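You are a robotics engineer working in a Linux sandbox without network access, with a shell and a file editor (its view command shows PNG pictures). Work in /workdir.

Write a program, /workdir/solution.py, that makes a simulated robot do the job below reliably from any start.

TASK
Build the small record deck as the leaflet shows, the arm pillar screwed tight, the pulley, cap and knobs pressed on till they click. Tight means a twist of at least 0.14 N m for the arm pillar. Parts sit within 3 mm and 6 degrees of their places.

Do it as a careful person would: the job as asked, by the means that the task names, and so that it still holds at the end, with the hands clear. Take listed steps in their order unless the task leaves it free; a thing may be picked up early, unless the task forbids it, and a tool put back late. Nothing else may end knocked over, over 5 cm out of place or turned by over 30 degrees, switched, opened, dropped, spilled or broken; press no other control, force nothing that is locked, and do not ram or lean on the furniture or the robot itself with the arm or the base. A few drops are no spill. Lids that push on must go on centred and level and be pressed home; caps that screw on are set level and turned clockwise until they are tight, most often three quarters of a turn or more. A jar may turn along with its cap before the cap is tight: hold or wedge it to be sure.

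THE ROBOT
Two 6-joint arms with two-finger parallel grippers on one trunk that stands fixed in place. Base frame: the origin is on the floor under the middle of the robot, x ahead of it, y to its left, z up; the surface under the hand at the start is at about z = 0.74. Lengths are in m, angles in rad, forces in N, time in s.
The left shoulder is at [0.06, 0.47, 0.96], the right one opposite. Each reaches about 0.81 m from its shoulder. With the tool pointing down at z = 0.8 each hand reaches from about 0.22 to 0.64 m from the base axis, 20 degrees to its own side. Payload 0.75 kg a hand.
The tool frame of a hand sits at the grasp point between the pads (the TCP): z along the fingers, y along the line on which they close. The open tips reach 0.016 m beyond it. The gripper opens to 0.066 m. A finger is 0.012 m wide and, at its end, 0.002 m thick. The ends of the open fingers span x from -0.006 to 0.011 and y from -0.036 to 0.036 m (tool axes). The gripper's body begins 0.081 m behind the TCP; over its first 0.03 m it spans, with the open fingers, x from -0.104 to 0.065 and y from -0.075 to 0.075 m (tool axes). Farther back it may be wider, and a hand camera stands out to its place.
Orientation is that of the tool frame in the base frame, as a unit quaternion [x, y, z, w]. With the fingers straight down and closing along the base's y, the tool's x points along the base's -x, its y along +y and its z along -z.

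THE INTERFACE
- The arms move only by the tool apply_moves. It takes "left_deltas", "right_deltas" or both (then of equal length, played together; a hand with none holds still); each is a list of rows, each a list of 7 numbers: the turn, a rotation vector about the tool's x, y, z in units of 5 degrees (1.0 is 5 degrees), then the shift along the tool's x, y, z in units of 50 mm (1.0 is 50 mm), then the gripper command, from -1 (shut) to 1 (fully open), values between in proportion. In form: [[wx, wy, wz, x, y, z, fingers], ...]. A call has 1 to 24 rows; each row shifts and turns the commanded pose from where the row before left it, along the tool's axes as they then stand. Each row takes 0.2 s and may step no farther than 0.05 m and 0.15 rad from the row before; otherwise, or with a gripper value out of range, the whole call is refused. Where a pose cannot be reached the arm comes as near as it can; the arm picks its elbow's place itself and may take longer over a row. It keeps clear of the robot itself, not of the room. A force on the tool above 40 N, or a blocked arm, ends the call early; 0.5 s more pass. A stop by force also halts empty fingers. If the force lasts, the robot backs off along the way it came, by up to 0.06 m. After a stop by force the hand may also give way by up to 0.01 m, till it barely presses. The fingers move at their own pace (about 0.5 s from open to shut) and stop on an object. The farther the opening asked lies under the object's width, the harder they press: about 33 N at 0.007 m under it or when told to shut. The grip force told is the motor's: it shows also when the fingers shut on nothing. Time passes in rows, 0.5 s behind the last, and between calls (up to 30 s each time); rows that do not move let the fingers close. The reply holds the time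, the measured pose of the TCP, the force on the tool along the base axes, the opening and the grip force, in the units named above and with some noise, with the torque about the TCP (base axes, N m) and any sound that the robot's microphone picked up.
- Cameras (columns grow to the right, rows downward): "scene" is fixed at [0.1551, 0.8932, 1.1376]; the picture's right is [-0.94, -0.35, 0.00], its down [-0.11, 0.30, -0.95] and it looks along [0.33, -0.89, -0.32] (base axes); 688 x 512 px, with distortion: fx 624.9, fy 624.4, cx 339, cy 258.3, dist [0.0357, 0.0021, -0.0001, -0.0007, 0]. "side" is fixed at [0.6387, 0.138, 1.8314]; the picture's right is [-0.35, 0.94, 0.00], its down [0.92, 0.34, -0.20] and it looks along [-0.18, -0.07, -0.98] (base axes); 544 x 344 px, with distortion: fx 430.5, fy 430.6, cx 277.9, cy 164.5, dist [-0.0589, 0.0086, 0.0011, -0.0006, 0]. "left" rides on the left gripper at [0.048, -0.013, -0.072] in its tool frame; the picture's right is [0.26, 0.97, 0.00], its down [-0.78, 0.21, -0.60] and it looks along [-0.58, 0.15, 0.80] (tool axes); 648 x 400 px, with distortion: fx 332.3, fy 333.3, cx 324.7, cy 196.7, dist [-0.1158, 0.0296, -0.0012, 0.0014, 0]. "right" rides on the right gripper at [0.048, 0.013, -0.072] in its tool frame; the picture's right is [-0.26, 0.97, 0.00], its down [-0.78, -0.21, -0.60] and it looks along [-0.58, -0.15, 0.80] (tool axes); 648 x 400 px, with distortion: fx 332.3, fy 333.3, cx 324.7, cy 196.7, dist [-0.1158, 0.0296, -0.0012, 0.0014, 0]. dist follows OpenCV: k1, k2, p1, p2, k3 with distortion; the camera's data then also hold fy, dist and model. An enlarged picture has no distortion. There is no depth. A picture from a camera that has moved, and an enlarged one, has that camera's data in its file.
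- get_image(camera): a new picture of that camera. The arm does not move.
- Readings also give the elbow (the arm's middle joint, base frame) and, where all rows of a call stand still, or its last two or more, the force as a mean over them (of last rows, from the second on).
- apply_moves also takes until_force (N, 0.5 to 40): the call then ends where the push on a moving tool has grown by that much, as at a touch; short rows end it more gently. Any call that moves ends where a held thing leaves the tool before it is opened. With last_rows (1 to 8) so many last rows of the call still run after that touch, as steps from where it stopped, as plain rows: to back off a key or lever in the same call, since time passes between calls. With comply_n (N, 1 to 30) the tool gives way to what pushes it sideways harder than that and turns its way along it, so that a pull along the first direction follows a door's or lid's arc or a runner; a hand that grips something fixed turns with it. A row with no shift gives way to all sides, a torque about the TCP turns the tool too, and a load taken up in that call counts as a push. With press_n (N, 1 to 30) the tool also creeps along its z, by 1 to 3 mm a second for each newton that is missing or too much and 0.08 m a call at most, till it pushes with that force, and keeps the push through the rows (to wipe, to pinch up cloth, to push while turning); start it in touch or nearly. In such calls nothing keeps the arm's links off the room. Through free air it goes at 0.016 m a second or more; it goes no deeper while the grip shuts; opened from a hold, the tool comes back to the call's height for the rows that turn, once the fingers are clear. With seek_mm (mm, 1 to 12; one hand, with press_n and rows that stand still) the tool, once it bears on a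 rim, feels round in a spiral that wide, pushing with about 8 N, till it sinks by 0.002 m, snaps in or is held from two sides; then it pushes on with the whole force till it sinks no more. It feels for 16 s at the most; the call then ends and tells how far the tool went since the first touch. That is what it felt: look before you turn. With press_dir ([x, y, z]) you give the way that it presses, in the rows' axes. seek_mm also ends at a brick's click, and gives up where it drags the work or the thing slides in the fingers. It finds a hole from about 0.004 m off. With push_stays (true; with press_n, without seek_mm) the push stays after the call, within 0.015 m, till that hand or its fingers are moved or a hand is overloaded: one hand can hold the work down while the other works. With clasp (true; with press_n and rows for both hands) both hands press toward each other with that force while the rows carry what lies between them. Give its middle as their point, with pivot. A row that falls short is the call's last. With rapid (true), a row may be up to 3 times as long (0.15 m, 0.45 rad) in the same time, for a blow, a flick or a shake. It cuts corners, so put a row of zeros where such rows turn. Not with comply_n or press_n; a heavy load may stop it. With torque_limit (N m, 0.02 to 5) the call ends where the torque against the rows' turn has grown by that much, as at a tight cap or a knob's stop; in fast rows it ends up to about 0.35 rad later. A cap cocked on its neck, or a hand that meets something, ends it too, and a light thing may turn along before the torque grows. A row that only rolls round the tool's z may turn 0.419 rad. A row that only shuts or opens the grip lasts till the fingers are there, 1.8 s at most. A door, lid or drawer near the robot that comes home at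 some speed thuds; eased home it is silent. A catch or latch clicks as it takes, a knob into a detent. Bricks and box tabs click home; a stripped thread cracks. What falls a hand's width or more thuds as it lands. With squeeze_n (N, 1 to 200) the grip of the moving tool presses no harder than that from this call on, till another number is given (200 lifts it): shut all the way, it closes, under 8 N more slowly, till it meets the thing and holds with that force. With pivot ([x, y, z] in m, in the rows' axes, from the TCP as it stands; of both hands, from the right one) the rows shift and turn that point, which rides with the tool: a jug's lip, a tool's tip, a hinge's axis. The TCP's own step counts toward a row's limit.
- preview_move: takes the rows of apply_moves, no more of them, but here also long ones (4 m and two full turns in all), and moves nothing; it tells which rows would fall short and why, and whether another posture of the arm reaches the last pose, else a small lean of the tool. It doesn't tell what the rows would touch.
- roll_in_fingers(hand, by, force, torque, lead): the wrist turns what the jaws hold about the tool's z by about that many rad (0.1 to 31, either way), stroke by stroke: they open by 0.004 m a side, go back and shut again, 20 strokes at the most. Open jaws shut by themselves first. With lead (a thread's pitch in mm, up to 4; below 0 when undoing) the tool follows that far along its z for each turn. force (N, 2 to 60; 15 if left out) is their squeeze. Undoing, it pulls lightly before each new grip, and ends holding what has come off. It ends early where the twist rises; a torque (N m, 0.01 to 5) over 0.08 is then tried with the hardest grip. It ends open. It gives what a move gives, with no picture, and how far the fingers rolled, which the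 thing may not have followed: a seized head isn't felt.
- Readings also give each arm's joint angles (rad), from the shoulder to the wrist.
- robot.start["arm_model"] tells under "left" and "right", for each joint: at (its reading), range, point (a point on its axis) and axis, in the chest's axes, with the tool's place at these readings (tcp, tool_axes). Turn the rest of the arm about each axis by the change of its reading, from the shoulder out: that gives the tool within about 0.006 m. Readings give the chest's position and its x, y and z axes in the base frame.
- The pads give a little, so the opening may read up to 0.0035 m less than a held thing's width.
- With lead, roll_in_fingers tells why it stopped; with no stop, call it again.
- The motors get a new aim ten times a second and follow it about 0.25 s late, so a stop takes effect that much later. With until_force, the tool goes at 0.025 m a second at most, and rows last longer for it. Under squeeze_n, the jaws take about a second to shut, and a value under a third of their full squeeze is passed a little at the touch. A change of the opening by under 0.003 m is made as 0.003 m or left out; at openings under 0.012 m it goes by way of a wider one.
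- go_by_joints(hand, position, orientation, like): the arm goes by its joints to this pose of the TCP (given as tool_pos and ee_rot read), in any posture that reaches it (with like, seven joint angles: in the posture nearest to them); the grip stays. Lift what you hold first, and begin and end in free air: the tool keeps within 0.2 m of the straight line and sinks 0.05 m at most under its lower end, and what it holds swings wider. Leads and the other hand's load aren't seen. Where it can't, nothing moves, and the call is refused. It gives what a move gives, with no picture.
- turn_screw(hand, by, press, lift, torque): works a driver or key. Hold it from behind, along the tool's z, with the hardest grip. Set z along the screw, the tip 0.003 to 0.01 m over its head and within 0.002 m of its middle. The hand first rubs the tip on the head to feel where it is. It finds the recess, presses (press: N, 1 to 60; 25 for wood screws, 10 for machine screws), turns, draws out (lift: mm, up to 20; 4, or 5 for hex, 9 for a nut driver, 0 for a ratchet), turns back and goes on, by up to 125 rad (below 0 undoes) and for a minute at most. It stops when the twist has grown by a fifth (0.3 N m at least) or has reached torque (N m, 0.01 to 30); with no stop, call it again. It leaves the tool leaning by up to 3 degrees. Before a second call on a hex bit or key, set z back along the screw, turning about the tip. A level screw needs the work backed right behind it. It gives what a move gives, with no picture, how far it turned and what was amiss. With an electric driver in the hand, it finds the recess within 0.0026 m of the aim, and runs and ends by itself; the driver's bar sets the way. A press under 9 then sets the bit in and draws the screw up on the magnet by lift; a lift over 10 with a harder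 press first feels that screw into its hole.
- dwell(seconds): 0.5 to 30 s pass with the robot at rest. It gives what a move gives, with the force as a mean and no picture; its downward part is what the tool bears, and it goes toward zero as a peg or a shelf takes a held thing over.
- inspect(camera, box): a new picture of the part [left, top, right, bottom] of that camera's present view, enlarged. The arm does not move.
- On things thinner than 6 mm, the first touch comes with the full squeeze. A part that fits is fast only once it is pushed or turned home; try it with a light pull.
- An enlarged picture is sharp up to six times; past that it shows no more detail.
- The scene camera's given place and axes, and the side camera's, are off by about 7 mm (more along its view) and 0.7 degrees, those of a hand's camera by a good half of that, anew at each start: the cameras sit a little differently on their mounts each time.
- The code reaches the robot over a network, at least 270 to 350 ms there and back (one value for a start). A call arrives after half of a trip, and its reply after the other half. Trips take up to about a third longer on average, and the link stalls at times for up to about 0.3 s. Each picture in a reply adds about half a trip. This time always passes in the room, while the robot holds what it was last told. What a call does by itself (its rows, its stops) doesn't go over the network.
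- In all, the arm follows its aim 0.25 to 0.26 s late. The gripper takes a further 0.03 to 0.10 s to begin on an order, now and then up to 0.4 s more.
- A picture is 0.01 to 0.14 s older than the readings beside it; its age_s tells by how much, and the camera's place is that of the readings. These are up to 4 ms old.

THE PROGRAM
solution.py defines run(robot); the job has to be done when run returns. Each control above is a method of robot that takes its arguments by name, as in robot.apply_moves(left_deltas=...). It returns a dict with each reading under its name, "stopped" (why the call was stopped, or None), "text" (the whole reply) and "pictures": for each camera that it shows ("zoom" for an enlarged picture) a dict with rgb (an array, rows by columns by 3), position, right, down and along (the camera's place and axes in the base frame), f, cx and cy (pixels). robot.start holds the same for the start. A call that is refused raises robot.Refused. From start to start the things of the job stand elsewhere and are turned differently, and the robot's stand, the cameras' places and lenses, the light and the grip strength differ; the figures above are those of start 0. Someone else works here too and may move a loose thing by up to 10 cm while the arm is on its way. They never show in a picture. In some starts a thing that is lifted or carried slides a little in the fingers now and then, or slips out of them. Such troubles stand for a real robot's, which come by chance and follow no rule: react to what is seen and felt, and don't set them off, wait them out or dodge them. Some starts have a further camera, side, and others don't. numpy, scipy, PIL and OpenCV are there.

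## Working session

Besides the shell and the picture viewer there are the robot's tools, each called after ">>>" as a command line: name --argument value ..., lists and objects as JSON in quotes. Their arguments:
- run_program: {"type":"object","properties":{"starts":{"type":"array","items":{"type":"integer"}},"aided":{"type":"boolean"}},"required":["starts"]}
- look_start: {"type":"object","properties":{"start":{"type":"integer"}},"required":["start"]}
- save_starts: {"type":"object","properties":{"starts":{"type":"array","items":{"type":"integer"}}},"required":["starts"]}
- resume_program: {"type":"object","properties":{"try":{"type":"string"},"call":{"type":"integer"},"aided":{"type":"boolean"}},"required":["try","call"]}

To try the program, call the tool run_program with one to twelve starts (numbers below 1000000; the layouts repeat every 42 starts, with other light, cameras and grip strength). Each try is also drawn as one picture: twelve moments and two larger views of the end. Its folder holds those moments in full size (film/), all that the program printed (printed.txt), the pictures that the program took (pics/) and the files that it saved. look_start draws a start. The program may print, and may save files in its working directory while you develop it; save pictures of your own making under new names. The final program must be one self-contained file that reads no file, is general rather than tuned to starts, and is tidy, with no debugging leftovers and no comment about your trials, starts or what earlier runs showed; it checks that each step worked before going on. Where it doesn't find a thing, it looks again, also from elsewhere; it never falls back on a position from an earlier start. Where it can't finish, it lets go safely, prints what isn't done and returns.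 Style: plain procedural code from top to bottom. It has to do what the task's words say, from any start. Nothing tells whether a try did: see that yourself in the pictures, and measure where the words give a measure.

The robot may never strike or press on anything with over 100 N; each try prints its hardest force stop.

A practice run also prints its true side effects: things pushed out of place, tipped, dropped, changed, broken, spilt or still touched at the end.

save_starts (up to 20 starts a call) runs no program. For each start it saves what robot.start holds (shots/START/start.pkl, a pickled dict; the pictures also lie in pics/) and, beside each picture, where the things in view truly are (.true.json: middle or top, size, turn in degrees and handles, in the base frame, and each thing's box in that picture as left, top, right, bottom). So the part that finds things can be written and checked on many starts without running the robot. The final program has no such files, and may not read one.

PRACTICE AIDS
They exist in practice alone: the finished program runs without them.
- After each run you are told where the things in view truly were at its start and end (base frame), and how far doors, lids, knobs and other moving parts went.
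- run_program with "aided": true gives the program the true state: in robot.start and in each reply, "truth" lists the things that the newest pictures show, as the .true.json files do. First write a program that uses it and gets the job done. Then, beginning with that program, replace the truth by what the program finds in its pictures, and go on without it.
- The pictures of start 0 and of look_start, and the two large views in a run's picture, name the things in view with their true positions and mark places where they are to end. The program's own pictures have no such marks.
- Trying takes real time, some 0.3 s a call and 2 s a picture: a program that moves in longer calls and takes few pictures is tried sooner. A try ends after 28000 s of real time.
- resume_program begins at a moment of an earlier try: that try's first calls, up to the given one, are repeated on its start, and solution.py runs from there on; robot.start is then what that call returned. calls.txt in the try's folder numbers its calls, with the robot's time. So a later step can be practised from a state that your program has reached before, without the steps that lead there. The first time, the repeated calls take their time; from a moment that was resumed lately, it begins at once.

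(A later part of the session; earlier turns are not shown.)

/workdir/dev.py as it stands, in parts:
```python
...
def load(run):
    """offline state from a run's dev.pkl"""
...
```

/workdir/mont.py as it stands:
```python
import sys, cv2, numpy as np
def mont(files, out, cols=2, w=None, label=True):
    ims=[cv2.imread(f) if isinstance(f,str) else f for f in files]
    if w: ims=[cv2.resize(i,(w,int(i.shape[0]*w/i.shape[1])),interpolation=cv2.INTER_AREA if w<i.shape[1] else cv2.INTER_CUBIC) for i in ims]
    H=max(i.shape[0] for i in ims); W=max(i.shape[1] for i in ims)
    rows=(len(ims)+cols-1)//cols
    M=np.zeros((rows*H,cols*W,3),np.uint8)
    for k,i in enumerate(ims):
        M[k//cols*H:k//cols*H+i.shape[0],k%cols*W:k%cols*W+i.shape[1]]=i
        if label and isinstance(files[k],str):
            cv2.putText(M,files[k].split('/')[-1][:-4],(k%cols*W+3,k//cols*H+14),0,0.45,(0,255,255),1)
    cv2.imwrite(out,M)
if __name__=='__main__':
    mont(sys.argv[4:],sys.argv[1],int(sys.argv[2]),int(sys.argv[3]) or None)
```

```bash
cd /workdir; ls runs/019_start4 runs/019_start4/film; cat exp/calls.py; python3 exp/calls.py 019_start4 462 468 | cut -c1-400; ls runs/019_start4/n | grep -E '^(257|259|268|271|272|281)'
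```

```text
runs/019_start4:
calls.txt
ck_0pulley.pkl
ck_1idler.pkl
ck_2spindle.pkl
ck_3platter.pkl
ck_4rest.pkl
ck_5pillar.pkl
ck_6arm.pkl
ck_7cap.pkl
dev.pkl
film
film.png
log.txt
n
pics
printed.txt
solution.py

runs/019_start4/film:
00_0s.png
01_48s.png
02_74s.png
03_129s.png
04_172s.png
05_276s.png
06_340s.png
07_483s.png
08_595s.png
09_819s.png
10_966s.png
11_1097s.png
import pickle,sys,numpy as np
np.set_printoptions(precision=1,suppress=True,linewidth=200)
d=pickle.load(open('/workdir/runs/%s/dev.pkl'%sys.argv[1],'rb')); n0=d.get('n0',0)
a,b=int(sys.argv[2]),int(sys.argv[3])
for i,(name,k,r) in enumerate(d['calls'],n0+1):
    if not a<=i<=b: continue
    side='left' if 'left_deltas' in k or k.get('hand')=='left' else 'right'
    rows=np.array(k.get(side+'_deltas',np.zeros((0,7)))); opts={x:y for x,y in k.items() if 'deltas' not in x}
    if side+'_tool_pos' not in r: print(i,name); continue
    extra=[l for l in r['text'].split('\n') if l and not l.startswith(('left','right','t:','chest'))]
    print(i,name[:5],side[0],'t%.1f'%r['t'],len(rows),rows[:,3:6].sum(0)*50,'pos',np.array(r[side+'_tool_pos'])*1000,'F',np.array(r[side+'_ft_force']),'Mz',r[side+'_moment'][2],'gap %.1f'%(r[side+'_finger_gap']*1000),r[side+'_grip_force'],{x:(np.round(y,2) if isinstance(y,list) else y) for x,y in opts.items()} or '',r['stopped'] or '',' | '.join(extra)[:250])
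462 apply r t978.3 2 [0. 0. 0.] pos [ 603.5 -242.9  771.5] F [3.4 0.6 3.7] Mz 0.01 gap 21.4 32.6   stops so far: 3, the hardest at 40 N
463 apply r t980.8 8 [-16.5  -0.3 -46.6] pos [ 599.  -243.9  772.1] F [ 15.2   6.7 -19.9] Mz -0.1 gap 21.4 33.5   stops so far: 3, the hardest at 40 N
464 inspect
465 apply r t983.7 16 [-12.   92.2 -59.9] pos [ 590.6 -246.7  772.7] F [3.  0.7 1.2] Mz 0.02 gap 21.4 32.8  stopped in row 7 (right hand): the arm was blocked; the commanded pose is now the measured one stops so far: 4, the hardest at 40 N | stopped in row 7 (right hand): the arm was blocked; the commanded pose is now the measured one
466 apply r t985.7 6 [-13.   -0.4 -46.6] pos [ 586.4 -247.7  773.3] F [ 13.5   5.9 -21.6] Mz -0.09 gap 21.4 32.8   stops so far: 4, the hardest at 40 N
467 apply r t988.2 16 [-13.9  93.3 -39.5] pos [ 579.6 -249.7  777.8] F [2.9 1.  5.2] Mz -0.01 gap 20.4 32.6  stopped in row 8 (right hand): the arm was blocked; the commanded pose is now the measured one stops so far: 5, the hardest at 40 N | stopped in row 8 (right hand): the arm was blocked; the commanded pose is now the measured one
468 apply r t990.2 6 [-11.2  -0.7 -50.2] pos [ 581.4 -248.5  806.2] F [ 1.6  1.1 -3.5] Mz 0.05 gap 20.4 33.4   stops so far: 5, the hardest at 40 N
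257.pkl
257_examine_arm0.jpg
257_examine_arm1.jpg
259.pkl
259_measure_arm0.jpg
268.pkl
268_measure_arm0.jpg
271.pkl
271_measure_arm0.jpg
272.pkl
272_measure_arm0.jpg
281.pkl
281_plinth_plinth0.jpg
```

```bash
cd /workdir; python3 mont.py /tmp/m.png 3 520 runs/019_start4/n/257_examine_arm0.jpg runs/019_start4/n/257_examine_arm1.jpg runs/019_start4/n/259_measure_arm0.jpg runs/019_start4/n/268_measure_arm0.jpg runs/019_start4/n/271_measure_arm0.jpg runs/019_start4/n/281_plinth_plinth0.jpg; python3 exp/calls.py 019_start4 453 463 | cut -c1-200; W=170 ./lg 019_start4 6arm 7cap | head -14
```

```text
453 apply r t965.6 11 [-69.3  10.5  84.8] pos [ 599.3 -244.1  807.6] F [-7.8 -4.1  0.5] Mz 0.02 gap 34.0 0.0   stops so far: 3, the hardest at 40 N
454 inspect
455 apply r t968.5 6 [ 5.4 -2.8 19.4] pos [ 599.9 -243.9  791.8] F [1.1 0.6 2.2] Mz -0.05 gap 34.0 0.1   stops so far: 3, the hardest at 40 N
456 apply r t969.8 2 [-4.5  0.1 -0.7] pos [ 601.8 -243.5  790.3] F [-9.3 -3.4  1.1] Mz 0.01 gap 34.0 0.0   stops so far: 3, the hardest at 40 N
457 apply r t971.8 6 [-1.2 -0.  12.9] pos [ 606.7 -241.5  779.2] F [-0.5  0.1  2.3] Mz 0.0 gap 34.0 0.1   stops so far: 3, the hardest at 40 N
458 apply r t973.1 2 [ 2.3 -0.3 -2.7] pos [ 603.2 -243.1  773.8] F [ 5.3  1.4 -0.3] Mz -0.02 gap 34.0 0.0   stops so far: 3, the hardest at 40 N
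459 apply r t974.3 2 [ 0.7 -0.2  2.2] pos [ 603.8 -244.1  773.6] F [3.1 1.8 0.8] Mz 0.01 gap 34.0 0.0   stops so far: 3, the hardest at 40 N
460 apply r t975.6 2 [0.5 3.3 2.6] pos [ 604.  -244.   772.6] F [4.5 1.  1.4] Mz 0.03 gap 34.0 0.0   stops so far: 3, the hardest at 40 N
461 apply r t976.8 2 [0.9 0.8 1.6] pos [ 603.6 -242.6  771.8] F [3.6 0.9 1.7] Mz 0.02 gap 34.0 0.1   stops so far: 3, the hardest at 40 N
462 apply r t978.3 2 [0. 0. 0.] pos [ 603.5 -242.9  771.5] F [3.4 0.6 3.7] Mz 0.01 gap 21.4 32.6   stops so far: 3, the hardest at 40 N
463 apply r t980.8 8 [-16.5  -0.3 -46.6] pos [ 599.  -243.9  772.1] F [ 15.2   6.7 -19.9] Mz -0.1 gap 21.4 33.5   stops so far: 3, the hardest at 40 N
448 CHECKPOINT 6arm 448
452 #257 examine arm merit 0.47 edge 0.64 n 526 at [565.68 -236.24 772.45] axis [0. 0.02 1.] 
452 #258 plan arm ('right', 10, (0.01), (0.04))
454 #259 measure arm merit 0.54 edge 0.65 n 169 moved [-0.64 -0.69 0.81 0.66 -0.7 0.71] 
455 #260 close plinth [1.3 0.26 0.24 3.68]
456 #261 close plinth [-0.23 -0.05 -0.04 1.87]
457 #262 close plinth [-3.16 -1.5 -0.64 5.]
458 #263 close plinth [1.18 0.39 0.23 0.38]
459 #264 close plinth [0.6 1.4 0.18 0.13]
460 #265 close plinth [0.52 1.35 0.16 -0.91]
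461 #266 close plinth [1.08 -0. 0.19 -1.7]
462 #267 closed arm [21.4 -1.03 -0.39 -3.69]
464 #268 measure arm merit 0.55 edge 0.63 n 228 moved [-0.14 0.09 0.26 1.01 -0.91 -1.19] 
465 ! apply_moves stopped in row 7 (right hand): the arm was blocked; the commanded pose is now the measured one stops so far: 4, the hardest at 40 N | stopped in row 7 (
```

View /tmp/m.png

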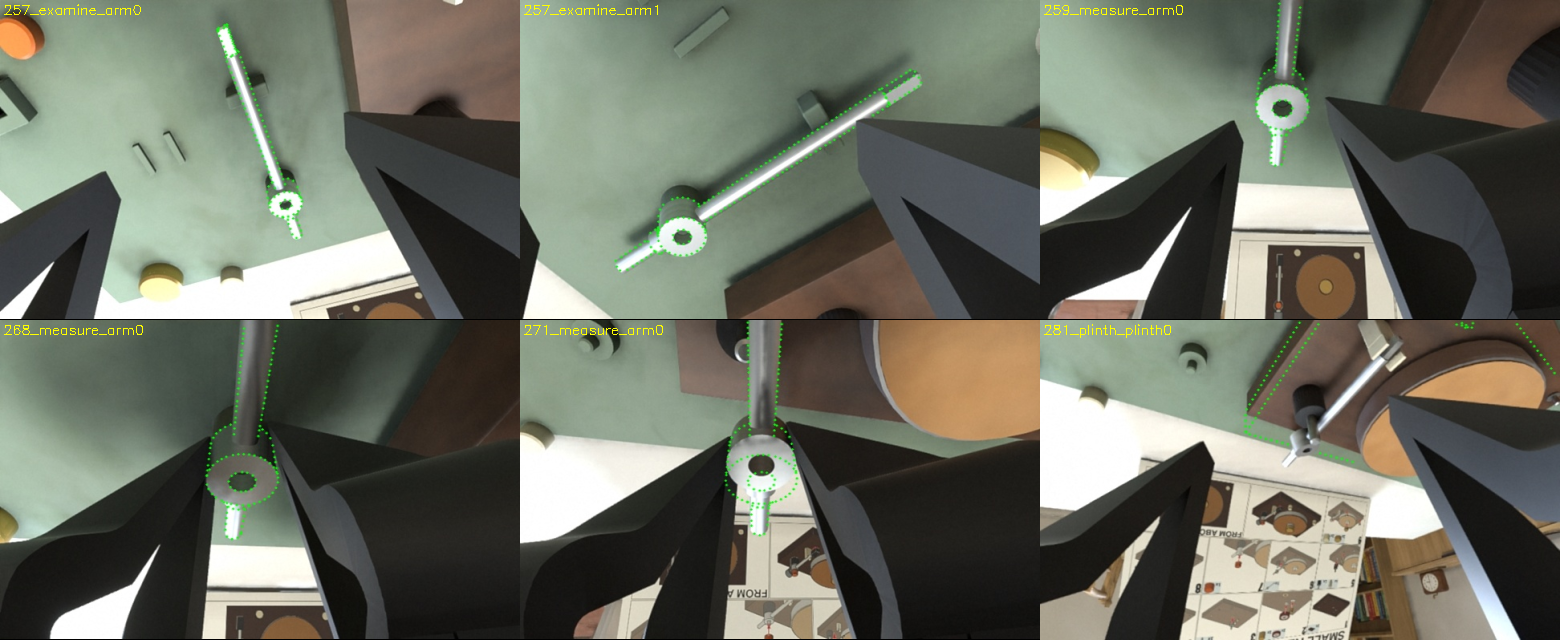

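```bash
cd /workdir; W=150 ./lg 019_start8 6arm 9counterweight 'close plinth' | head -90
```

```text
406 CHECKPOINT 6arm 406
410 #233 examine arm merit 0.46 edge 0.63 n 571 at [502.75 -280.33 771.22] axis [0. 0.02 1.] 
410 #234 plan arm ('right', 0, (0.01), (0.01))
412 #235 measure arm merit 0.52 edge 0.62 n 194 moved [-0.42 0.33 0.53 0.72 -0.65 0.68] 
416 #239 closed arm [21.4 0.08 -0.33 0.46]
418 #240 measure arm merit 0.41 edge 0.47 n 230 moved [0.48 0.63 0.59 0.1 -0.32 1.15] 
420 #241 measure arm merit 0.47 edge 0.52 n 234 moved [0.01 0.05 0.08 0.04 -0.43 2.19] 
423 #242 measure arm merit 0.47 edge 0.52 n 235 moved [-0.17 -0.28 0.08 -0.19 0.36 -0.07] 
428 #248 slide arm [22.5 23.62 0.07 -0.45 0. 2.5 1.2 1.8]
429 #249 slide arm [19. 19.52 -0.37 -0.36 0. 3. 3.1 1.7]
430 #250 slide arm [13. 13.72 -0.31 -0.34 0. 2.1 2.2 1.8]
431 #251 slide arm [7. 8.15 -0.32 -0.33 0. 1.9 0.5 2.4]
432 #252 slide arm [1. 5.85 -0.65 -0.56 0. -0.5 0. 10.3]
433 #253 slide arm [-3. 5.36 -0.74 -0.64 0. -3.8 -1.2 16.4]
434 #254 lean arm [4.65 -0.49 -0.87 0. 7.7 4.5 13.7]
435 #255 lean arm [3.25 -0.22 -0.39 0. 10.3 6.6 14.6]
436 ! apply_moves None stops so far: 4, the hardest at 40 N
439 #256 plinth edge 0.76 n 105 moved [-0.22 -0.27 -0.22 -0.03 0.03 0.03] 
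440 #257 measure arm merit 0.25 edge 0.29 n 240 moved [0.01 0.35 2.15 0.09 -0.95 1.03] 
440 #258 seated arm [104.65 55.01 26.15]
440 #259 error arm [2.15 0.35 1.4]
441 CHECKPOINT 7cap 441
445 #260 examine cap merit 0.74 edge 0.73 n 414 at [352.63 -327.36 758.72] axis [0. -0.01 1.] 
445 #261 plan cap ('right', 0, (0.19), (0.19))
447 #262 measure cap merit 0.67 edge 0.73 n 228 moved [0. -0.06 -0.07 -0.64 -0.33 -0.] 
450 #265 closed cap [17.7 0.7 -0.15 1.47]
452 #266 measure cap merit 0.59 edge 0.71 n 226 moved [-0.44 0.05 0.75 -0.18 -0.25 -0.2] 
454 #267 measure cap merit 0.35 edge 0.72 n 228 moved [-0.05 -0.1 0.06 -0.14 -0.1 0.] 
455 #268 measure arm merit 0.19 edge 0.29 n 98 moved [0.31 0.11 0.14 0.02 -0.02 0.17] 
455 #269 SETBACK cap the tone arm is not where it was
458 #270 measure cap merit 0.39 edge 0.73 n 226 moved [0.04 0.06 0. -0.03 -0.04 -0.04] 
459 #271 measure arm merit 0.19 edge 0.21 n 104 moved [0.09 -0.13 0.01 -0.01 -0.05 0.38] 
459 #272 SETBACK cap the tone arm is not where it was
462 #273 measure cap merit 0.39 edge 0.72 n 227 moved [-0.13 -0.13 -0.08 -0.07 0.11 0.03] 
463 #274 measure arm merit 0.19 edge 0.21 n 107 moved [-0.23 -0.04 -0.09 0.06 -0.04 -0.33] 
463 #275 SETBACK cap the tone arm is not where it was
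466 #276 measure cap merit 0.39 edge 0.72 n 226 moved [0.03 0.11 0.05 0.08 0.02 -0.04] 
467 #277 measure arm merit 0.25 edge 0.24 n 104 moved [0.28 0.19 0.05 -0.05 0.03 -0.1] 
469 #278 measure arm merit 0.25 edge 0.31 n 112 moved [0.62 0.18 0.21 0.12 -0.06 -0.09] 
469 #279 measure cap merit 0.40 edge 0.62 n 104 moved [-0.19 -0.33 0.28 -0.23 -0.01 0.08] 
471 #282 slide cap [6.5 6.89 -1.03 0.27 -0.02 0.9 -0.2 2.7]
472 #283 slide cap [3. 5.39 -1.01 0.17 -0.02 -1. 1.3 6.3]
473 #284 slide cap [-0.5 2.91 -0.85 -0.35 -0.02 -4.6 -2.2 6.9]
474 #285 slide cap [-3. 2.49 -1.2 -0.56 -0.02 -2.4 -2. 10.7]
475 #286 lean cap [2.2 -1.06 -0.42 -0.02 -4.3 -3.5 10.2]
476 #287 lean cap [-0.74 -0.18 0.17 -0. -5.1 -2.7 14.5]
477 ! apply_moves None stops so far: 4, the hardest at 40 N
480 #288 measure arm merit 0.41 edge 0.53 n 81 moved [-0.5 0.13 -0.58 0.06 -0.08 -0.38] 
481 #289 measure cap merit 0.76 edge 0.79 n 233 moved [1.16 0.23 0.71 -0.18 0.96 -0.] 
481 #290 seated cap [-0.22 1.18 16.69]
481 #291 error cap [0.69 1.2 0.97]
485 #294 press cap [6. -3.5 -2.6 5.6 -0.7 -0.7 -2.28]
486 #295 press cap [14. -8.7 -6.9 17.7 -0.31 -0.46 -2.75]
487 ! apply_moves None heard: snap | stops so far: 4, the hardest at 40 N
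487 #296 press cap [22. -9.9 -7.6 24.6 -0.4 -0.26 -3.53]
491 #297 plinth edge 0.84 n 78 moved [-0.06 0.27 0.02 0.01 0. 0.03] 
491 #298 measure arm merit 0.45 edge 0.57 n 107 moved [-0.5 -0.47 -0.63 0.21 -0. -0.02] 
492 #299 measure cap merit 0.73 edge 0.77 n 182 moved [0.73 0.36 -0.63 -0.38 0.97 -0.] 
492 #300 seated cap [-0.34 0.72 15.36]
492 #301 error cap [-0.64 0.8 1.04]
493 CHECKPOINT 8headshell 493
497 #302 examine headshell merit 0.54 edge 0.67 n 539 at [527.84 -316.06 762.25] axis [-0.03 0.01 1.] 
497 #303 plan headshell ('right', 10, (0.12), (0.15))
499 #304 measure headshell merit 0.69 edge 0.83 n 237 moved [-0.05 0.46 -0.85 2.08 1.22 0.55] 
505 #310 closed headshell [15.2 0.04 -1.02 -3.1]
507 #311 measure headshell merit 0.61 edge 0.71 n 287 moved [-0.61 -0.34 0.33 -1.18 1.11 -0.46] 
510 #312 measure headshell merit 0.57 edge 0.67 n 286 moved [0.15 0.03 -0.16 0.59 -1.13 0.18] 
511 #313 plinth edge 0.61 n 313 moved [0.94 0.93 0.39 -0.02 0.13 0.1] 
511 #314 measure arm merit 0.55 edge 0.62 n 102 moved [-0.2 0.16 0.11 -0.09 0.11 -1.27] 
513 #315 plinth edge 0.54 n 326 moved [0.05 0.38 0.02 -0.04 0.16 0.09] 
513 #316 measure arm merit 0.53 edge 0.57 n 103 moved [-0.2 0.39 0.1 0.02 0.16 -1.22] 
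513 #317 measure headshell merit 0.46 edge 0.51 n 150 moved [-0.1 -0.07 -0.02 0.05 -0.06 -0.06] 
516 #321 slide headshell [10.5 11.8 0.01 0.01 -0.42 -5.7 -3.1 0.5]
517 #322 slide headshell [7. 11.73 -0. -1.14 0.01 -11.5 -3.6 1.2]
518 #323 slide headshell [3.5 11.54 -0. -2.41 0.02 -15.4 -4.5 1.8]
519 ! apply_moves stopped in row 4 (right hand): it sank and bears again, or is held from two sides; the commanded pose is now the measured one the ri
519 #324 seek headshell (array([0.86, 0.01, 3.6 , -0.5]), array([1.3, 1.1, -0.7]), ['stops so far: 4, the hardest at 40 N', 'stopped in row 4 (right h
523 #325 plinth edge 0.14 n 309 moved [0.92 -0.18 0.14 0.01 -0.03 -0.02] 
523 #326 SETBACK headshell the plinth is not where it was
526 #327 plinth edge 0.26 n 248 moved [0.48 -0.69 -0.22 -0.09 -0.05 -0.02] 
526 #328 SETBACK headshell the plinth is not where it was
529 #329 measure arm merit 0.31 edge 0.38 n 66 moved [-0.04 -0.11 -0.11 0.01 -0.06 0.9] 
530 #330 measure headshell merit 0.16 edge 0.13 n 171 moved [3.49 0.13 0.11 0.47 -0.08 -0.61] 
530 #331 SETBACK headshell it is not on its seat
533 #332 plinth edge 0.12 n 119 moved [-0.05 0.12 0.08 0.03 -0. 0.02] 
535 #333 plinth edge 0.15 n 56 moved [0.04 -0.48 -0.32 -0.05 0. -0.02] 
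537 #334 plinth edge 0.16 n 121 moved [0. -0.21 -0.2 -0.03 -0. -0.] 
539 #335 plinth edge 0.22 n 98 moved [-0.08 -0.25 -0.26 -0.04 -0.01 0.01] 
543 #336 examine headshell merit 0.34 edge 0.43 n 121 at [519.82 -192.44 802.25] axis [0.66 -0.75 -0.01] 
543 #337 plan headshell ('right', 102, (2.76), (4.1))
```

```bash
cd /workdir; R=runs/019_start8/n; python3 mont.py /tmp/m.png 3 520 $R/257_*.jpg $R/268_*.jpg $R/302_examine_headshell0.jpg $R/312_*.jpg $R/316_*.jpg $R/317_*.jpg $R/325_*.jpg $R/330_*.jpg  $R/336_examine_headshell0.jpg; python3 exp/calls.py 019_start8 516 521 | cut -c1-500;  python3 exp/calls.py 019_start8 436 436 | cut -c1-500; python3 - <<'E'
import pickle
d=pickle.load(open('/workdir/runs/019_start8/dev.pkl','rb'))
print(d['calls'][435][2]['text'])
E
```

```text
516 apply r t1044.3 2 [-3.8 -1.1 -1.1] pos [ 384.3 -187.8  823.7] F [-5.7 -3.1  0.5] Mz 0.02 gap 15.2 27.5   stops so far: 4, the hardest at 40 N
517 apply r t1045.6 2 [-3.3 -0.4 -1. ] pos [ 384.4 -186.7  823.4] F [-11.5  -3.6   1.2] Mz -0.01 gap 15.2 27.8   stops so far: 4, the hardest at 40 N
518 apply r t1046.8 2 [-3.7 -0.  -1. ] pos [ 384.6 -185.5  823.5] F [-15.4  -4.5   1.8] Mz -0.04 gap 15.2 26.6   stops so far: 4, the hardest at 40 N
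519 apply r t1051.9 4 [0. 0. 0.] pos [ 395.3 -191.6  824.2] F [ 1.3  1.1 -0.7] Mz -0.01 gap 15.2 26.8 {'press_n': 9, 'seek_mm': 4, 'press_dir': array([-1. , -0. , -0.2])} stopped in row 4 (right hand): it sank and bears again, or is held from two sides; the commanded pose is now the measured one the right tool went since the first touch: [0.0109, -0.0063, 0.0009] | stops so far: 4, the hardest at 40 N | stopped in row 4 (right hand): it sank and bears again, or is held from two sides; the comman
520 apply r t1053.3 2 [0. 0. 0.] pos [ 395.4 -192.1  824.1] F [ 1.8  0.8 -0.6] Mz -0.02 gap 28.2 0.0   stops so far: 4, the hardest at 40 N
521 apply r t1056.0 9 [  4.4  -3.  -57.8] pos [ 397.3 -195.2  869.7] F [-0.3  0.3 -3.3] Mz 0.0 gap 28.2 0.0   stops so far: 4, the hardest at 40 N
436 apply r t904.1 2 [0. 0. 0.] pos [ 512.5 -187.9  826.6] F [-2.4 -2.  -0.6] Mz -0.01 gap 33.8 0.0   stops so far: 4, the hardest at 40 N
t: 904.1
left_tool_pos: [0.3267, 0.4687, 1.1568]
left_ee_rot: [0.001, 0.981, 0.01, 0.195]
left_ft_force: [0.1, 0.7, -0.5]
left_mean force: [0.03, 0.29, 0.14]
left_moment: [0.0, 0.02, -0.01]
left_finger_gap: 0.0493
left_grip_force: 0.1
left_joint angles: [0.026, -0.513, 0.0, 1.778, -0.028, 1.485, 0.019]
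left_elbow: [-0.0361, 0.472, 1.2511]
right_tool_pos: [0.5125, -0.1879, 0.8266]
right_ee_rot: [-0.311, 0.951, -0.002, -0.004]
right_ft_force: [-2.4, -2.0, -0.6]
right_mean force: [-2.78, -1.73, -0.27]
right_moment: [0.1, -0.05, -0.01]
right_finger_gap: 0.0338
right_grip_force: 0.0
right_joint angles: [0.559, 0.784, 0.0, 1.143, -0.002, 1.225, -0.073]
right_elbow: [0.275, -0.3352, 1.131]
right hand out of reach, approached as far as the arm can: row 1 (row 1: the arm can't take that pose from this posture; short by 0.0 m and 0.07 rad)
right joints allow a turn about the tool's z of: [3.142, -2.967]
chest position: [0.0001, -0.0001, 0.96]
chest axes: [[1.0, 0.0, 0.0], [0.0, 1.0, 0.0], [0.0, 0.0, 1.0]]
stops so far: 4, the hardest at 40 N
```

View /tmp/m.png

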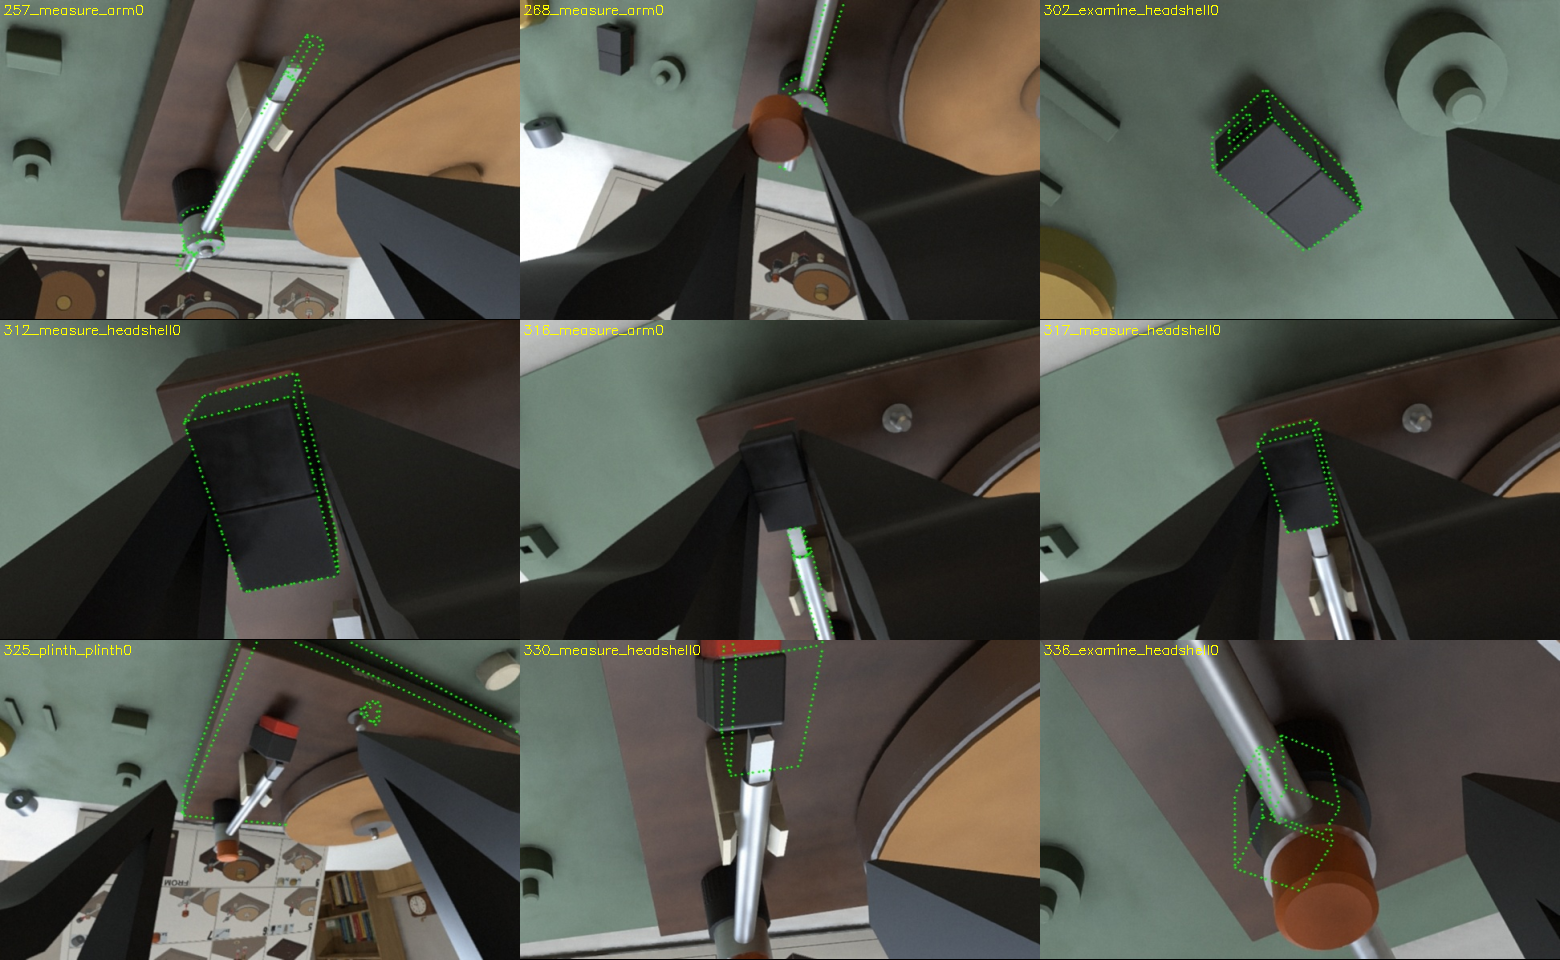

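```bash
cd /workdir; python3 - <<'E'
import pickle
d=pickle.load(open('/workdir/runs/019_start8/dev.pkl','rb'))
for i in (439,480,491,492,510,511,513,516,518,519,523):
    name,k,r=d['calls'][i-1]
    print(i,name)
    for t in r.get('truth') or []:
        if any(w in t['name'] for w in ('head','tone','plinth')): print('   ',{a:b for a,b in t.items() if a not in('box','boxes')})
E
cat shots/8/*scene*.true.json 2>/dev/null | head -c 1500; ls shots/8 shots/8/pics
```

```text
439 get_image
    {'name': 'deck plinth', 'centre': [0.456, -0.085, 0.776], 'size': [0.28, 0.2, 0.052], 'yaw': -90.0, 'tilt': 0, 'foot_top_z': [0.75, 0.802]}
    {'name': 'tone arm', 'centre': [0.474, -0.194, 0.825], 'size': [0.022, 0.154, 0.016], 'yaw': -84.0, 'tilt': 3, 'foot_top_z': [0.813, 0.837]}
    {'name': 'headshell', 'centre': [0.529, -0.316, 0.76], 'size': [0.016, 0.03, 0.021], 'yaw': 88.0, 'tilt': 0, 'foot_top_z': [0.75, 0.771]}
480 get_image
    {'name': 'deck plinth', 'centre': [0.456, -0.085, 0.776], 'size': [0.28, 0.2, 0.052], 'yaw': -90.0, 'tilt': 0, 'foot_top_z': [0.75, 0.802]}
    {'name': 'tone arm', 'centre': [0.474, -0.19, 0.818], 'size': [0.022, 0.154, 0.016], 'yaw': -90.0, 'tilt': 0, 'foot_top_z': [0.81, 0.826]}
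    {'name': 'headshell', 'centre': [0.529, -0.316, 0.76], 'size': [0.016, 0.03, 0.021], 'yaw': 88.0, 'tilt': 0, 'foot_top_z': [0.75, 0.771]}
491 get_image
    {'name': 'deck plinth', 'centre': [0.456, -0.085, 0.776], 'size': [0.28, 0.2, 0.052], 'yaw': -90.0, 'tilt': 0, 'foot_top_z': [0.75, 0.802]}
    {'name': 'tone arm', 'centre': [0.474, -0.19, 0.818], 'size': [0.022, 0.154, 0.016], 'yaw': -90.0, 'tilt': 0, 'foot_top_z': [0.81, 0.826]}
    {'name': 'headshell', 'centre': [0.529, -0.316, 0.76], 'size': [0.016, 0.03, 0.021], 'yaw': 88.0, 'tilt': 0, 'foot_top_z': [0.75, 0.771]}
492 inspect
    {'name': 'deck plinth', 'centre': [0.456, -0.085, 0.776], 'size': [0.28, 0.2, 0.052], 'yaw': -90.0, 'tilt': 0, 'foot_top_z': [0.75, 0.802]}
    {'name': 'tone arm', 'centre': [0.474, -0.19, 0.818], 'size': [0.022, 0.154, 0.016], 'yaw': -90.0, 'tilt': 0, 'foot_top_z': [0.81, 0.826]}
    {'name': 'headshell', 'centre': [0.529, -0.316, 0.76], 'size': [0.016, 0.03, 0.021], 'yaw': 88.0, 'tilt': 0, 'foot_top_z': [0.75, 0.771]}
510 inspect
    {'name': 'deck plinth', 'centre': [0.456, -0.085, 0.776], 'size': [0.28, 0.2, 0.052], 'yaw': -90.0, 'tilt': 0, 'foot_top_z': [0.75, 0.802]}
    {'name': 'tone arm', 'centre': [0.474, -0.19, 0.818], 'size': [0.022, 0.154, 0.016], 'yaw': -90.0, 'tilt': 0, 'foot_top_z': [0.81, 0.826]}
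    {'name': 'headshell', 'centre': [0.367, -0.197, 0.819], 'size': [0.016, 0.03, 0.021], 'yaw': -88.0, 'tilt': 2, 'foot_top_z': [0.808, 0.83]}
511 get_image
    {'name': 'deck plinth', 'centre': [0.456, -0.085, 0.776], 'size': [0.28, 0.2, 0.052], 'yaw': -90.0, 'tilt': 0, 'foot_top_z': [0.75, 0.802]}
    {'name': 'tone arm', 'centre': [0.474, -0.19, 0.818], 'size': [0.022, 0.154, 0.016], 'yaw': -90.0, 'tilt': 0, 'foot_top_z': [0.81, 0.826]}
    {'name': 'headshell', 'centre': [0.367, -0.197, 0.819], 'size': [0.016, 0.03, 0.021], 'yaw': -88.0, 'tilt': 2, 'foot_top_z': [0.808, 0.83]}
513 get_image
    {'name': 'deck plinth', 'centre': [0.456, -0.085, 0.776], 'size': [0.28, 0.2, 0.052], 'yaw': -90.0, 'tilt': 0, 'foot_top_z': [0.75, 0.802]}
    {'name': 'tone arm', 'centre': [0.474, -0.19, 0.818], 'size': [0.022, 0.154, 0.016], 'yaw': -90.0, 'tilt': 0, 'foot_top_z': [0.81, 0.826]}
    {'name': 'headshell', 'centre': [0.375, -0.188, 0.821], 'size': [0.016, 0.03, 0.021], 'yaw': -90.0, 'tilt': 1, 'foot_top_z': [0.81, 0.831]}
516 apply_moves
    {'name': 'deck plinth', 'centre': [0.456, -0.085, 0.776], 'size': [0.28, 0.2, 0.052], 'yaw': -90.0, 'tilt': 0, 'foot_top_z': [0.75, 0.802]}
    {'name': 'tone arm', 'centre': [0.475, -0.19, 0.818], 'size': [0.022, 0.154, 0.016], 'yaw': -90.0, 'tilt': 0, 'foot_top_z': [0.81, 0.826]}
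    {'name': 'headshell', 'centre': [0.383, -0.189, 0.816], 'size': [0.016, 0.03, 0.021], 'yaw': -90.0, 'tilt': 1, 'foot_top_z': [0.806, 0.827]}
518 apply_moves
    {'name': 'deck plinth', 'centre': [0.456, -0.085, 0.776], 'size': [0.28, 0.2, 0.052], 'yaw': -90.0, 'tilt': 0, 'foot_top_z': [0.75, 0.802]}
    {'name': 'tone arm', 'centre': [0.475, -0.189, 0.818], 'size': [0.022, 0.154, 0.016], 'yaw': -91.0, 'tilt': 0, 'foot_top_z': [0.809, 0.827]}
    {'name': 'headshell', 'centre': [0.383, -0.187, 0.816], 'size': [0.016, 0.03, 0.021], 'yaw': -89.0, 'tilt': 2, 'foot_top_z': [0.805, 0.827]}
519 apply_moves
    {'name': 'deck plinth', 'centre': [0.462, -0.086, 0.776], 'size': [0.28, 0.2, 0.052], 'yaw': -87.0, 'tilt': 0, 'foot_top_z': [0.75, 0.802]}
    {'name': 'tone arm', 'centre': [0.486, -0.19, 0.818], 'size': [0.022, 0.154, 0.016], 'yaw': -87.0, 'tilt': 0, 'foot_top_z': [0.81, 0.826]}
    {'name': 'headshell', 'centre': [0.394, -0.193, 0.817], 'size': [0.016, 0.03, 0.021], 'yaw': -89.0, 'tilt': 2, 'foot_top_z': [0.806, 0.828]}
523 get_image
    {'name': 'deck plinth', 'centre': [0.462, -0.086, 0.776], 'size': [0.28, 0.2, 0.052], 'yaw': -87.0, 'tilt': 0, 'foot_top_z': [0.75, 0.802]}
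    {'name': 'tone arm', 'centre': [0.486, -0.19, 0.818], 'size': [0.022, 0.154, 0.016], 'yaw': -87.0, 'tilt': 0, 'foot_top_z': [0.81, 0.826]}
    {'name': 'headshell', 'centre': [0.407, -0.197, 0.8], 'size': [0.016, 0.03, 0.021], 'yaw': -92.0, 'tilt': 52, 'foot_top_z': [0.782, 0.819]}
shots/8:
pics
start.pkl

shots/8/pics:
000_left.json
000_left.png
000_left.true.json
000_right.json
000_right.png
000_right.true.json
000_scene.json
000_scene.png
000_scene.true.json
000_side.json
000_side.png
000_side.true.json
```

```bash
cd /workdir; R=runs/019_start8/n; python3 mont.py /tmp/m.png 3 520 $R/235_*.jpg $R/240_*.jpg $R/241_*.jpg $R/242_*.jpg $R/288_*.jpg $R/298_*.jpg; python3 - <<'E'
import pickle
d=pickle.load(open('/workdir/runs/019_start8/dev.pkl','rb'))
for i in range(412,440):
    name,k,r=d['calls'][i-1]
    for t in r.get('truth') or []:
        if any(w in t['name'] for w in ('tone',)): print(i,name[:5],t['centre'],t['yaw'],t['tilt'], r.get('right_joint angles'), r.get('right_ft_force'))
E
```

```text
412 inspe [0.503, -0.28, 0.77] -90.0 0 None None
413 apply [0.503, -0.28, 0.77] -90.0 0 [0.386, 0.784, 0.0, 1.267, -0.016, 1.093, -0.323] [0.2, 0.2, 1.7]
414 apply [0.503, -0.28, 0.77] -90.0 0 [0.387, 0.806, 0.0, 1.276, -0.021, 1.059, -0.326] [1.6, 0.6, 1.5]
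415 apply [0.503, -0.28, 0.77] -90.0 0 [0.387, 0.81, 0.0, 1.276, -0.021, 1.056, -0.326] [0.8, 0.0, 2.2]
416 apply [0.504, -0.287, 0.77] -79.0 0 [0.387, 0.812, 0.0, 1.276, -0.023, 1.056, -0.326] [-3.4, -2.8, 2.2]
417 apply [0.506, -0.286, 0.796] -79.0 1 [0.389, 0.768, 0.0, 1.262, -0.026, 1.11, -0.325] [-0.4, 0.2, -3.5]
418 inspe [0.506, -0.286, 0.796] -79.0 1 None None
419 apply [0.475, -0.196, 0.86] -82.0 0 [0.56, 0.737, 0.0, 1.094, -0.014, 1.321, -0.115] [2.4, 0.3, 2.9]
420 inspe [0.475, -0.196, 0.859] -82.0 0 None None
421 get_i [0.475, -0.196, 0.859] -82.0 0 None None
422 apply [0.474, -0.196, 0.849] -84.0 1 [0.555, 0.754, 0.0, 1.101, -0.002, 1.311, -0.084] [-3.2, -1.2, 0.6]
423 get_i [0.474, -0.196, 0.849] -84.0 1 None None
424 apply [0.474, -0.196, 0.846] -84.0 1 [0.555, 0.761, 0.0, 1.101, -0.002, 1.309, -0.079] [-1.3, -2.4, 1.4]
425 apply [0.475, -0.195, 0.846] -84.0 1 [0.557, 0.77, 0.0, 1.086, -0.002, 1.316, -0.077] [-7.9, -5.0, -1.8]
426 apply [0.475, -0.194, 0.846] -84.0 1 [0.559, 0.77, 0.0, 1.086, -0.002, 1.316, -0.075] [3.7, 1.3, 1.7]
427 apply [0.474, -0.194, 0.845] -84.0 1 [0.559, 0.77, 0.0, 1.086, -0.002, 1.316, -0.075] [2.2, 1.3, 0.6]
428 apply [0.474, -0.194, 0.842] -84.0 1 [0.559, 0.77, 0.0, 1.096, -0.002, 1.304, -0.075] [2.5, 1.2, 1.8]
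429 apply [0.474, -0.194, 0.838] -84.0 1 [0.559, 0.77, 0.0, 1.11, -0.002, 1.283, -0.075] [3.0, 3.1, 1.7]
430 apply [0.474, -0.194, 0.832] -84.0 1 [0.559, 0.777, 0.0, 1.119, -0.002, 1.265, -0.077] [2.1, 2.2, 1.8]
431 apply [0.474, -0.194, 0.826] -84.0 1 [0.559, 0.784, 0.0, 1.124, -0.002, 1.253, -0.077] [1.9, 0.5, 2.4]
432 apply [0.474, -0.194, 0.825] -84.0 3 [0.559, 0.787, 0.0, 1.127, -0.002, 1.244, -0.077] [-0.5, 0.0, 10.3]
433 apply [0.474, -0.194, 0.825] -84.0 3 [0.559, 0.787, 0.0, 1.129, -0.002, 1.243, -0.077] [-3.8, -1.2, 16.4]
434 apply [0.475, -0.194, 0.825] -83.0 3 [0.559, 0.785, 0.0, 1.134, 0.0, 1.234, -0.077] [7.7, 4.5, 13.7]
435 apply [0.474, -0.194, 0.825] -83.0 3 [0.559, 0.784, 0.0, 1.143, 0.0, 1.225, -0.075] [10.3, 6.6, 14.6]
436 apply [0.474, -0.194, 0.825] -84.0 3 [0.559, 0.784, 0.0, 1.143, -0.002, 1.225, -0.073] [-2.4, -2.0, -0.6]
437 apply [0.474, -0.194, 0.825] -84.0 3 [0.557, 0.672, 0.0, 1.218, -0.002, 1.197, -0.075] [-0.6, -1.0, -3.4]
438 apply [0.474, -0.194, 0.825] -84.0 3 [0.592, -0.005, 0.0, 2.196, -0.051, 0.447, 0.072] [5.0, 2.6, -0.7]
439 get_i [0.474, -0.194, 0.825] -84.0 3 None None
```

View /tmp/m.png

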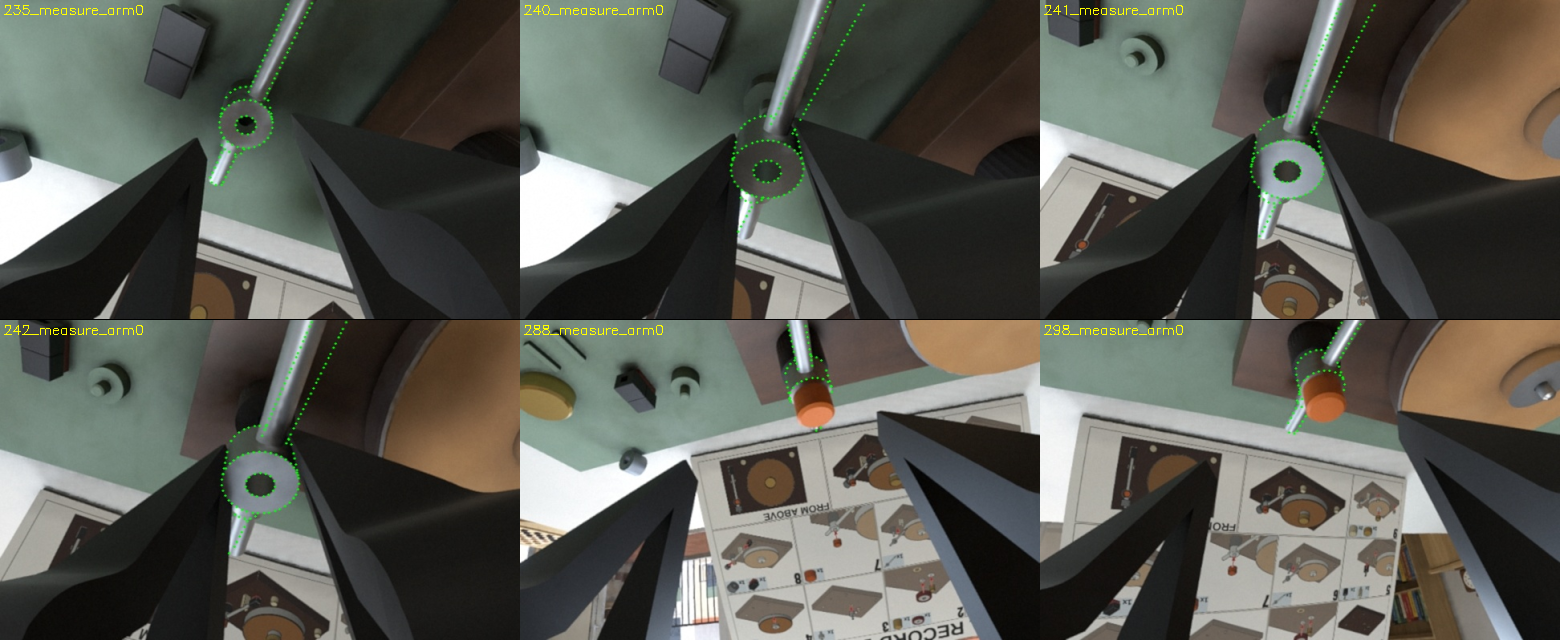

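```bash
cd /workdir
cat exp/press1.py; W=170 ./lg 019_start4 0pulley 1idler | sed -n '1,200p' | egrep -v 'plinth edge' | head -70
```

```text
KP=np.array([60,350,260,15,45,15.])
def lean(arm, force, point, extra=0):
    tool, axes, points = chain(arm, arm.q)
    turn = np.cross(axes, carry(tool, point) - points) @ force / KP
    aim = arm.q + turn - arm.lag - FRICTION_BAND * (1 - np.clip(turn / 0.02, -1, 1) * (0, 1, 1, 0, 0, 0)) / 2 + extra
    return command(arm, np.linspace(arm.aim, aim, 3)[1:])
def run(robot):
    robot=Spy(robot); restore(robot,'/workdir/runs/016_start17/ck_0pulley.pkl'); rec=[]
    for arm,tilt in ((S.arms[0],0.35),(S.arms[1],0.7)):
        top=carry(plinth_pose(),(0.02,-0.02,0)); R=tool_turned(heading(top-arm.shoulder),tilt); tip=FINGER_TIP-EX*np.clip(30*R[2,0],-5,5)*MM
        tool=frame(top-R@tip,R); arm.opening=0; go(arm,shifted(tool,EZ*0.02)); glide(arm,shifted(tool,EZ*0.001),stride=0.005)
        out=unit((top-arm.shoulder)*(1,1,0)); side=np.cross(EZ,out); B=np.array([out,side,EZ])
        def show(tag):
            rec.append((arm.name,tilt,arm.q,arm.aim,arm.lag,force_on(arm),np.array(S.reading[arm.name+'_moment']),tip))
            log(tag,'F',B@force_on(arm),'tip',B@(carry(true_tool(arm),tip)-top)*1000,'strain',((arm.q-arm.aim-arm.lag)*1000).round(),'q',((arm.q-q0)*1000).round())
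        q0=arm.q; show('free')
        for f in (5,10,20,28,20): lean(arm,-EZ*f,tip); show('f%d'%f)
        base=arm.aim.copy()
        for j,seq in ((4,(15,30,45,15,-15,-30,-45,0)),(2,(8,16,-8,-16,0)),(0,(15,30,-15,-30,0))):
            for d in seq: command(arm,[base+np.eye(6)[j]*d*0.001]); show('j%d %d'%(j,d))
        glide(arm,shifted(tool,EZ*0.03),free=False)
    pickle.dump(rec,open('rec.pkl','wb'))
72 CHECKPOINT 0pulley 72
77 #1 examine pulley merit 0.70 edge 0.77 n 334 at [374.86 162.95 760.28] axis [0.01 0. 1.] 
77 #2 plan pulley ('left', 25, (0.24), (0.3))
79 #3 measure pulley merit 0.74 edge 0.80 n 205 moved [-0.45 -0.71 -0.09 0.09 -0.38 -0.] 
80 #4 close plinth [1.64 -0.91 0.16 2.91]
81 #5 close plinth [-0.45 -0.2 -0.21 4.99]
82 #6 close plinth [-0.2 -0.47 -0.23 2.68]
83 #7 closed pulley [12.9 0.54 -0.15 0.68]
85 #8 measure pulley merit 0.72 edge 0.81 n 203 moved [-0.52 -0.77 -0.19 -0.26 0.08 -0.01] 
88 #9 measure pulley merit 0.54 edge 0.82 n 203 moved [-0.12 0.05 0.1 -0.19 -0.13 -0.] 
91 #12 measure pulley merit 0.43 edge 0.75 n 74 moved [0.21 -0.1 -0.09 -0.23 -0.4 -0.] 
91 #13 close plinth [3.66 -1.88 -0. 2.54]
92 #14 close plinth [0.82 -0.58 -0. 0.3]
93 #15 close plinth [-0.16 -0.19 0. -1.1]
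94 #16 slide pulley [6.4 6.21 -0.63 0.45 0. -10.2 9.8 1.8]
95 #17 slide pulley [2.71 2.85 -0.81 0.3 0. -7.5 4.7 0.7]
96 #18 slide pulley [-3. -0.2 -1.16 0.65 0. 1.3 -2. 11.]
101 #20 measure pulley merit 0.55 edge 0.85 n 201 moved [0.18 0.02 1.05 -0.23 -0.22 -0.] 
101 #21 seated pulley [-75.52 21.98 2.55]
101 #22 error pulley [1.05 0.18 0.32]
103 #23 close plinth [0.88 -0.75 0. 1.63]
104 #24 press pulley [6. 3. -3.1 7.8 -1.94 1.62 -1.97]
105 #25 press pulley [14. -1.8 1. 15.3 -2.79 2.1 -2.93]
106 #26 press pulley [22. 6.1 -7.5 26.5 -2.85 1.92 -3.15]
107 #27 press pulley [28. 10.8 -10.9 30.3 -2.97 1.79 -3.34]
108 #28 press pulley [33. 10.3 -11.8 31.7 -3.06 1.84 -3.43]
109 #29 press pulley [33. 11.6 -11.8 31.8 -2.84 2.26 -3.62]
111 #30 SETBACK pulley it has not clicked
115 #32 measure pulley merit 0.55 edge 0.85 n 202 moved [0.2 0.02 1.07 -0.27 -0.26 -0.] 
115 #33 seated pulley [-75.52 22. 2.57]
115 #34 error pulley [1.07 0.2 0.37]
117 #35 close plinth [1.1 -1.03 0. 2.44]
118 #36 close plinth [-1.21 0.44 0. 0.82]
119 #37 close plinth [-1.33 0.45 0. 2.14]
120 #38 close plinth [-1.22 0.73 0. 2.15]
121 #39 close plinth [0.28 -0.45 0. -2.09]
122 #40 press pulley [6. -0.7 1.3 12.9 -0.51 0.63 -2.39]
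123 #41 press pulley [14. 7. -6.2 20.4 -1.54 1.11 -3.07]
124 #42 press pulley [22. 13.5 -12.9 27.6 -1.56 1.06 -3.27]
125 ! apply_moves stopped in row 3 (left hand): the force on the tool passed its limit at 40 N (the readings are from after the stop); the commanded pose is now the measu
127 #43 SETBACK pulley it has not clicked
131 #45 measure pulley merit 0.59 edge 0.88 n 198 moved [0.13 0.14 0.94 -0.22 -0.2 -0.] 
131 #46 seated pulley [-75.64 21.93 2.44]
131 #47 error pulley [0.94 0.19 0.3]
133 #48 close plinth [0.5 -0.05 0. 4.68]
134 #49 close plinth [1.31 -0.74 0. 0.95]
135 #50 close plinth [0.05 -0.52 0. 0.77]
136 #51 press pulley [6. -4.1 3.1 6.2 -1.2 1.61 -1.94]
137 #52 press pulley [14. 2.1 -2.6 17.9 -1.3 1.39 -2.64]
138 #53 press pulley [22. 13.4 -12.1 27.9 -1.37 1.21 -2.93]
139 #54 press pulley [28. 10.6 -10.2 30.1 -1.47 1.1 -3.06]
140 ! apply_moves stopped in row 3 (left hand): the force on the tool passed its limit at 40 N (the readings are from after the stop); the commanded pose is now the measu
142 #55 SETBACK pulley it has not clicked
146 #57 measure pulley merit 0.56 edge 0.86 n 201 moved [0.03 -0.14 1.1 -0.14 -0.17 -0.] 
146 #58 seated pulley [-75.36 21.83 2.6]
146 #59 error pulley [1.1 0.14 0.22]
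148 #60 close plinth [1.44 -1.62 0. 0.66]
149 #61 close plinth [-0.23 -0.88 0. 1.08]
150 #62 press pulley [6. 0.7 1. 7.3 -1.15 2.14 -1.98]
151 #63 press pulley [14. 7.4 -4.6 17.4 -1.85 2.42 -2.74]
152 #64 press pulley [22. 6.1 -6.2 22.5 -1.87 2.6 -3.13]
153 #65 press pulley [28. 17.5 -15.8 31.3 -1.88 2.08 -3.34]
154 ! apply_moves stopped in row 3 (left hand): the force on the tool passed its limit at 40 N (the readings are from after the stop); the commanded pose is now the measu
156 #66 SETBACK pulley it has not clicked
```

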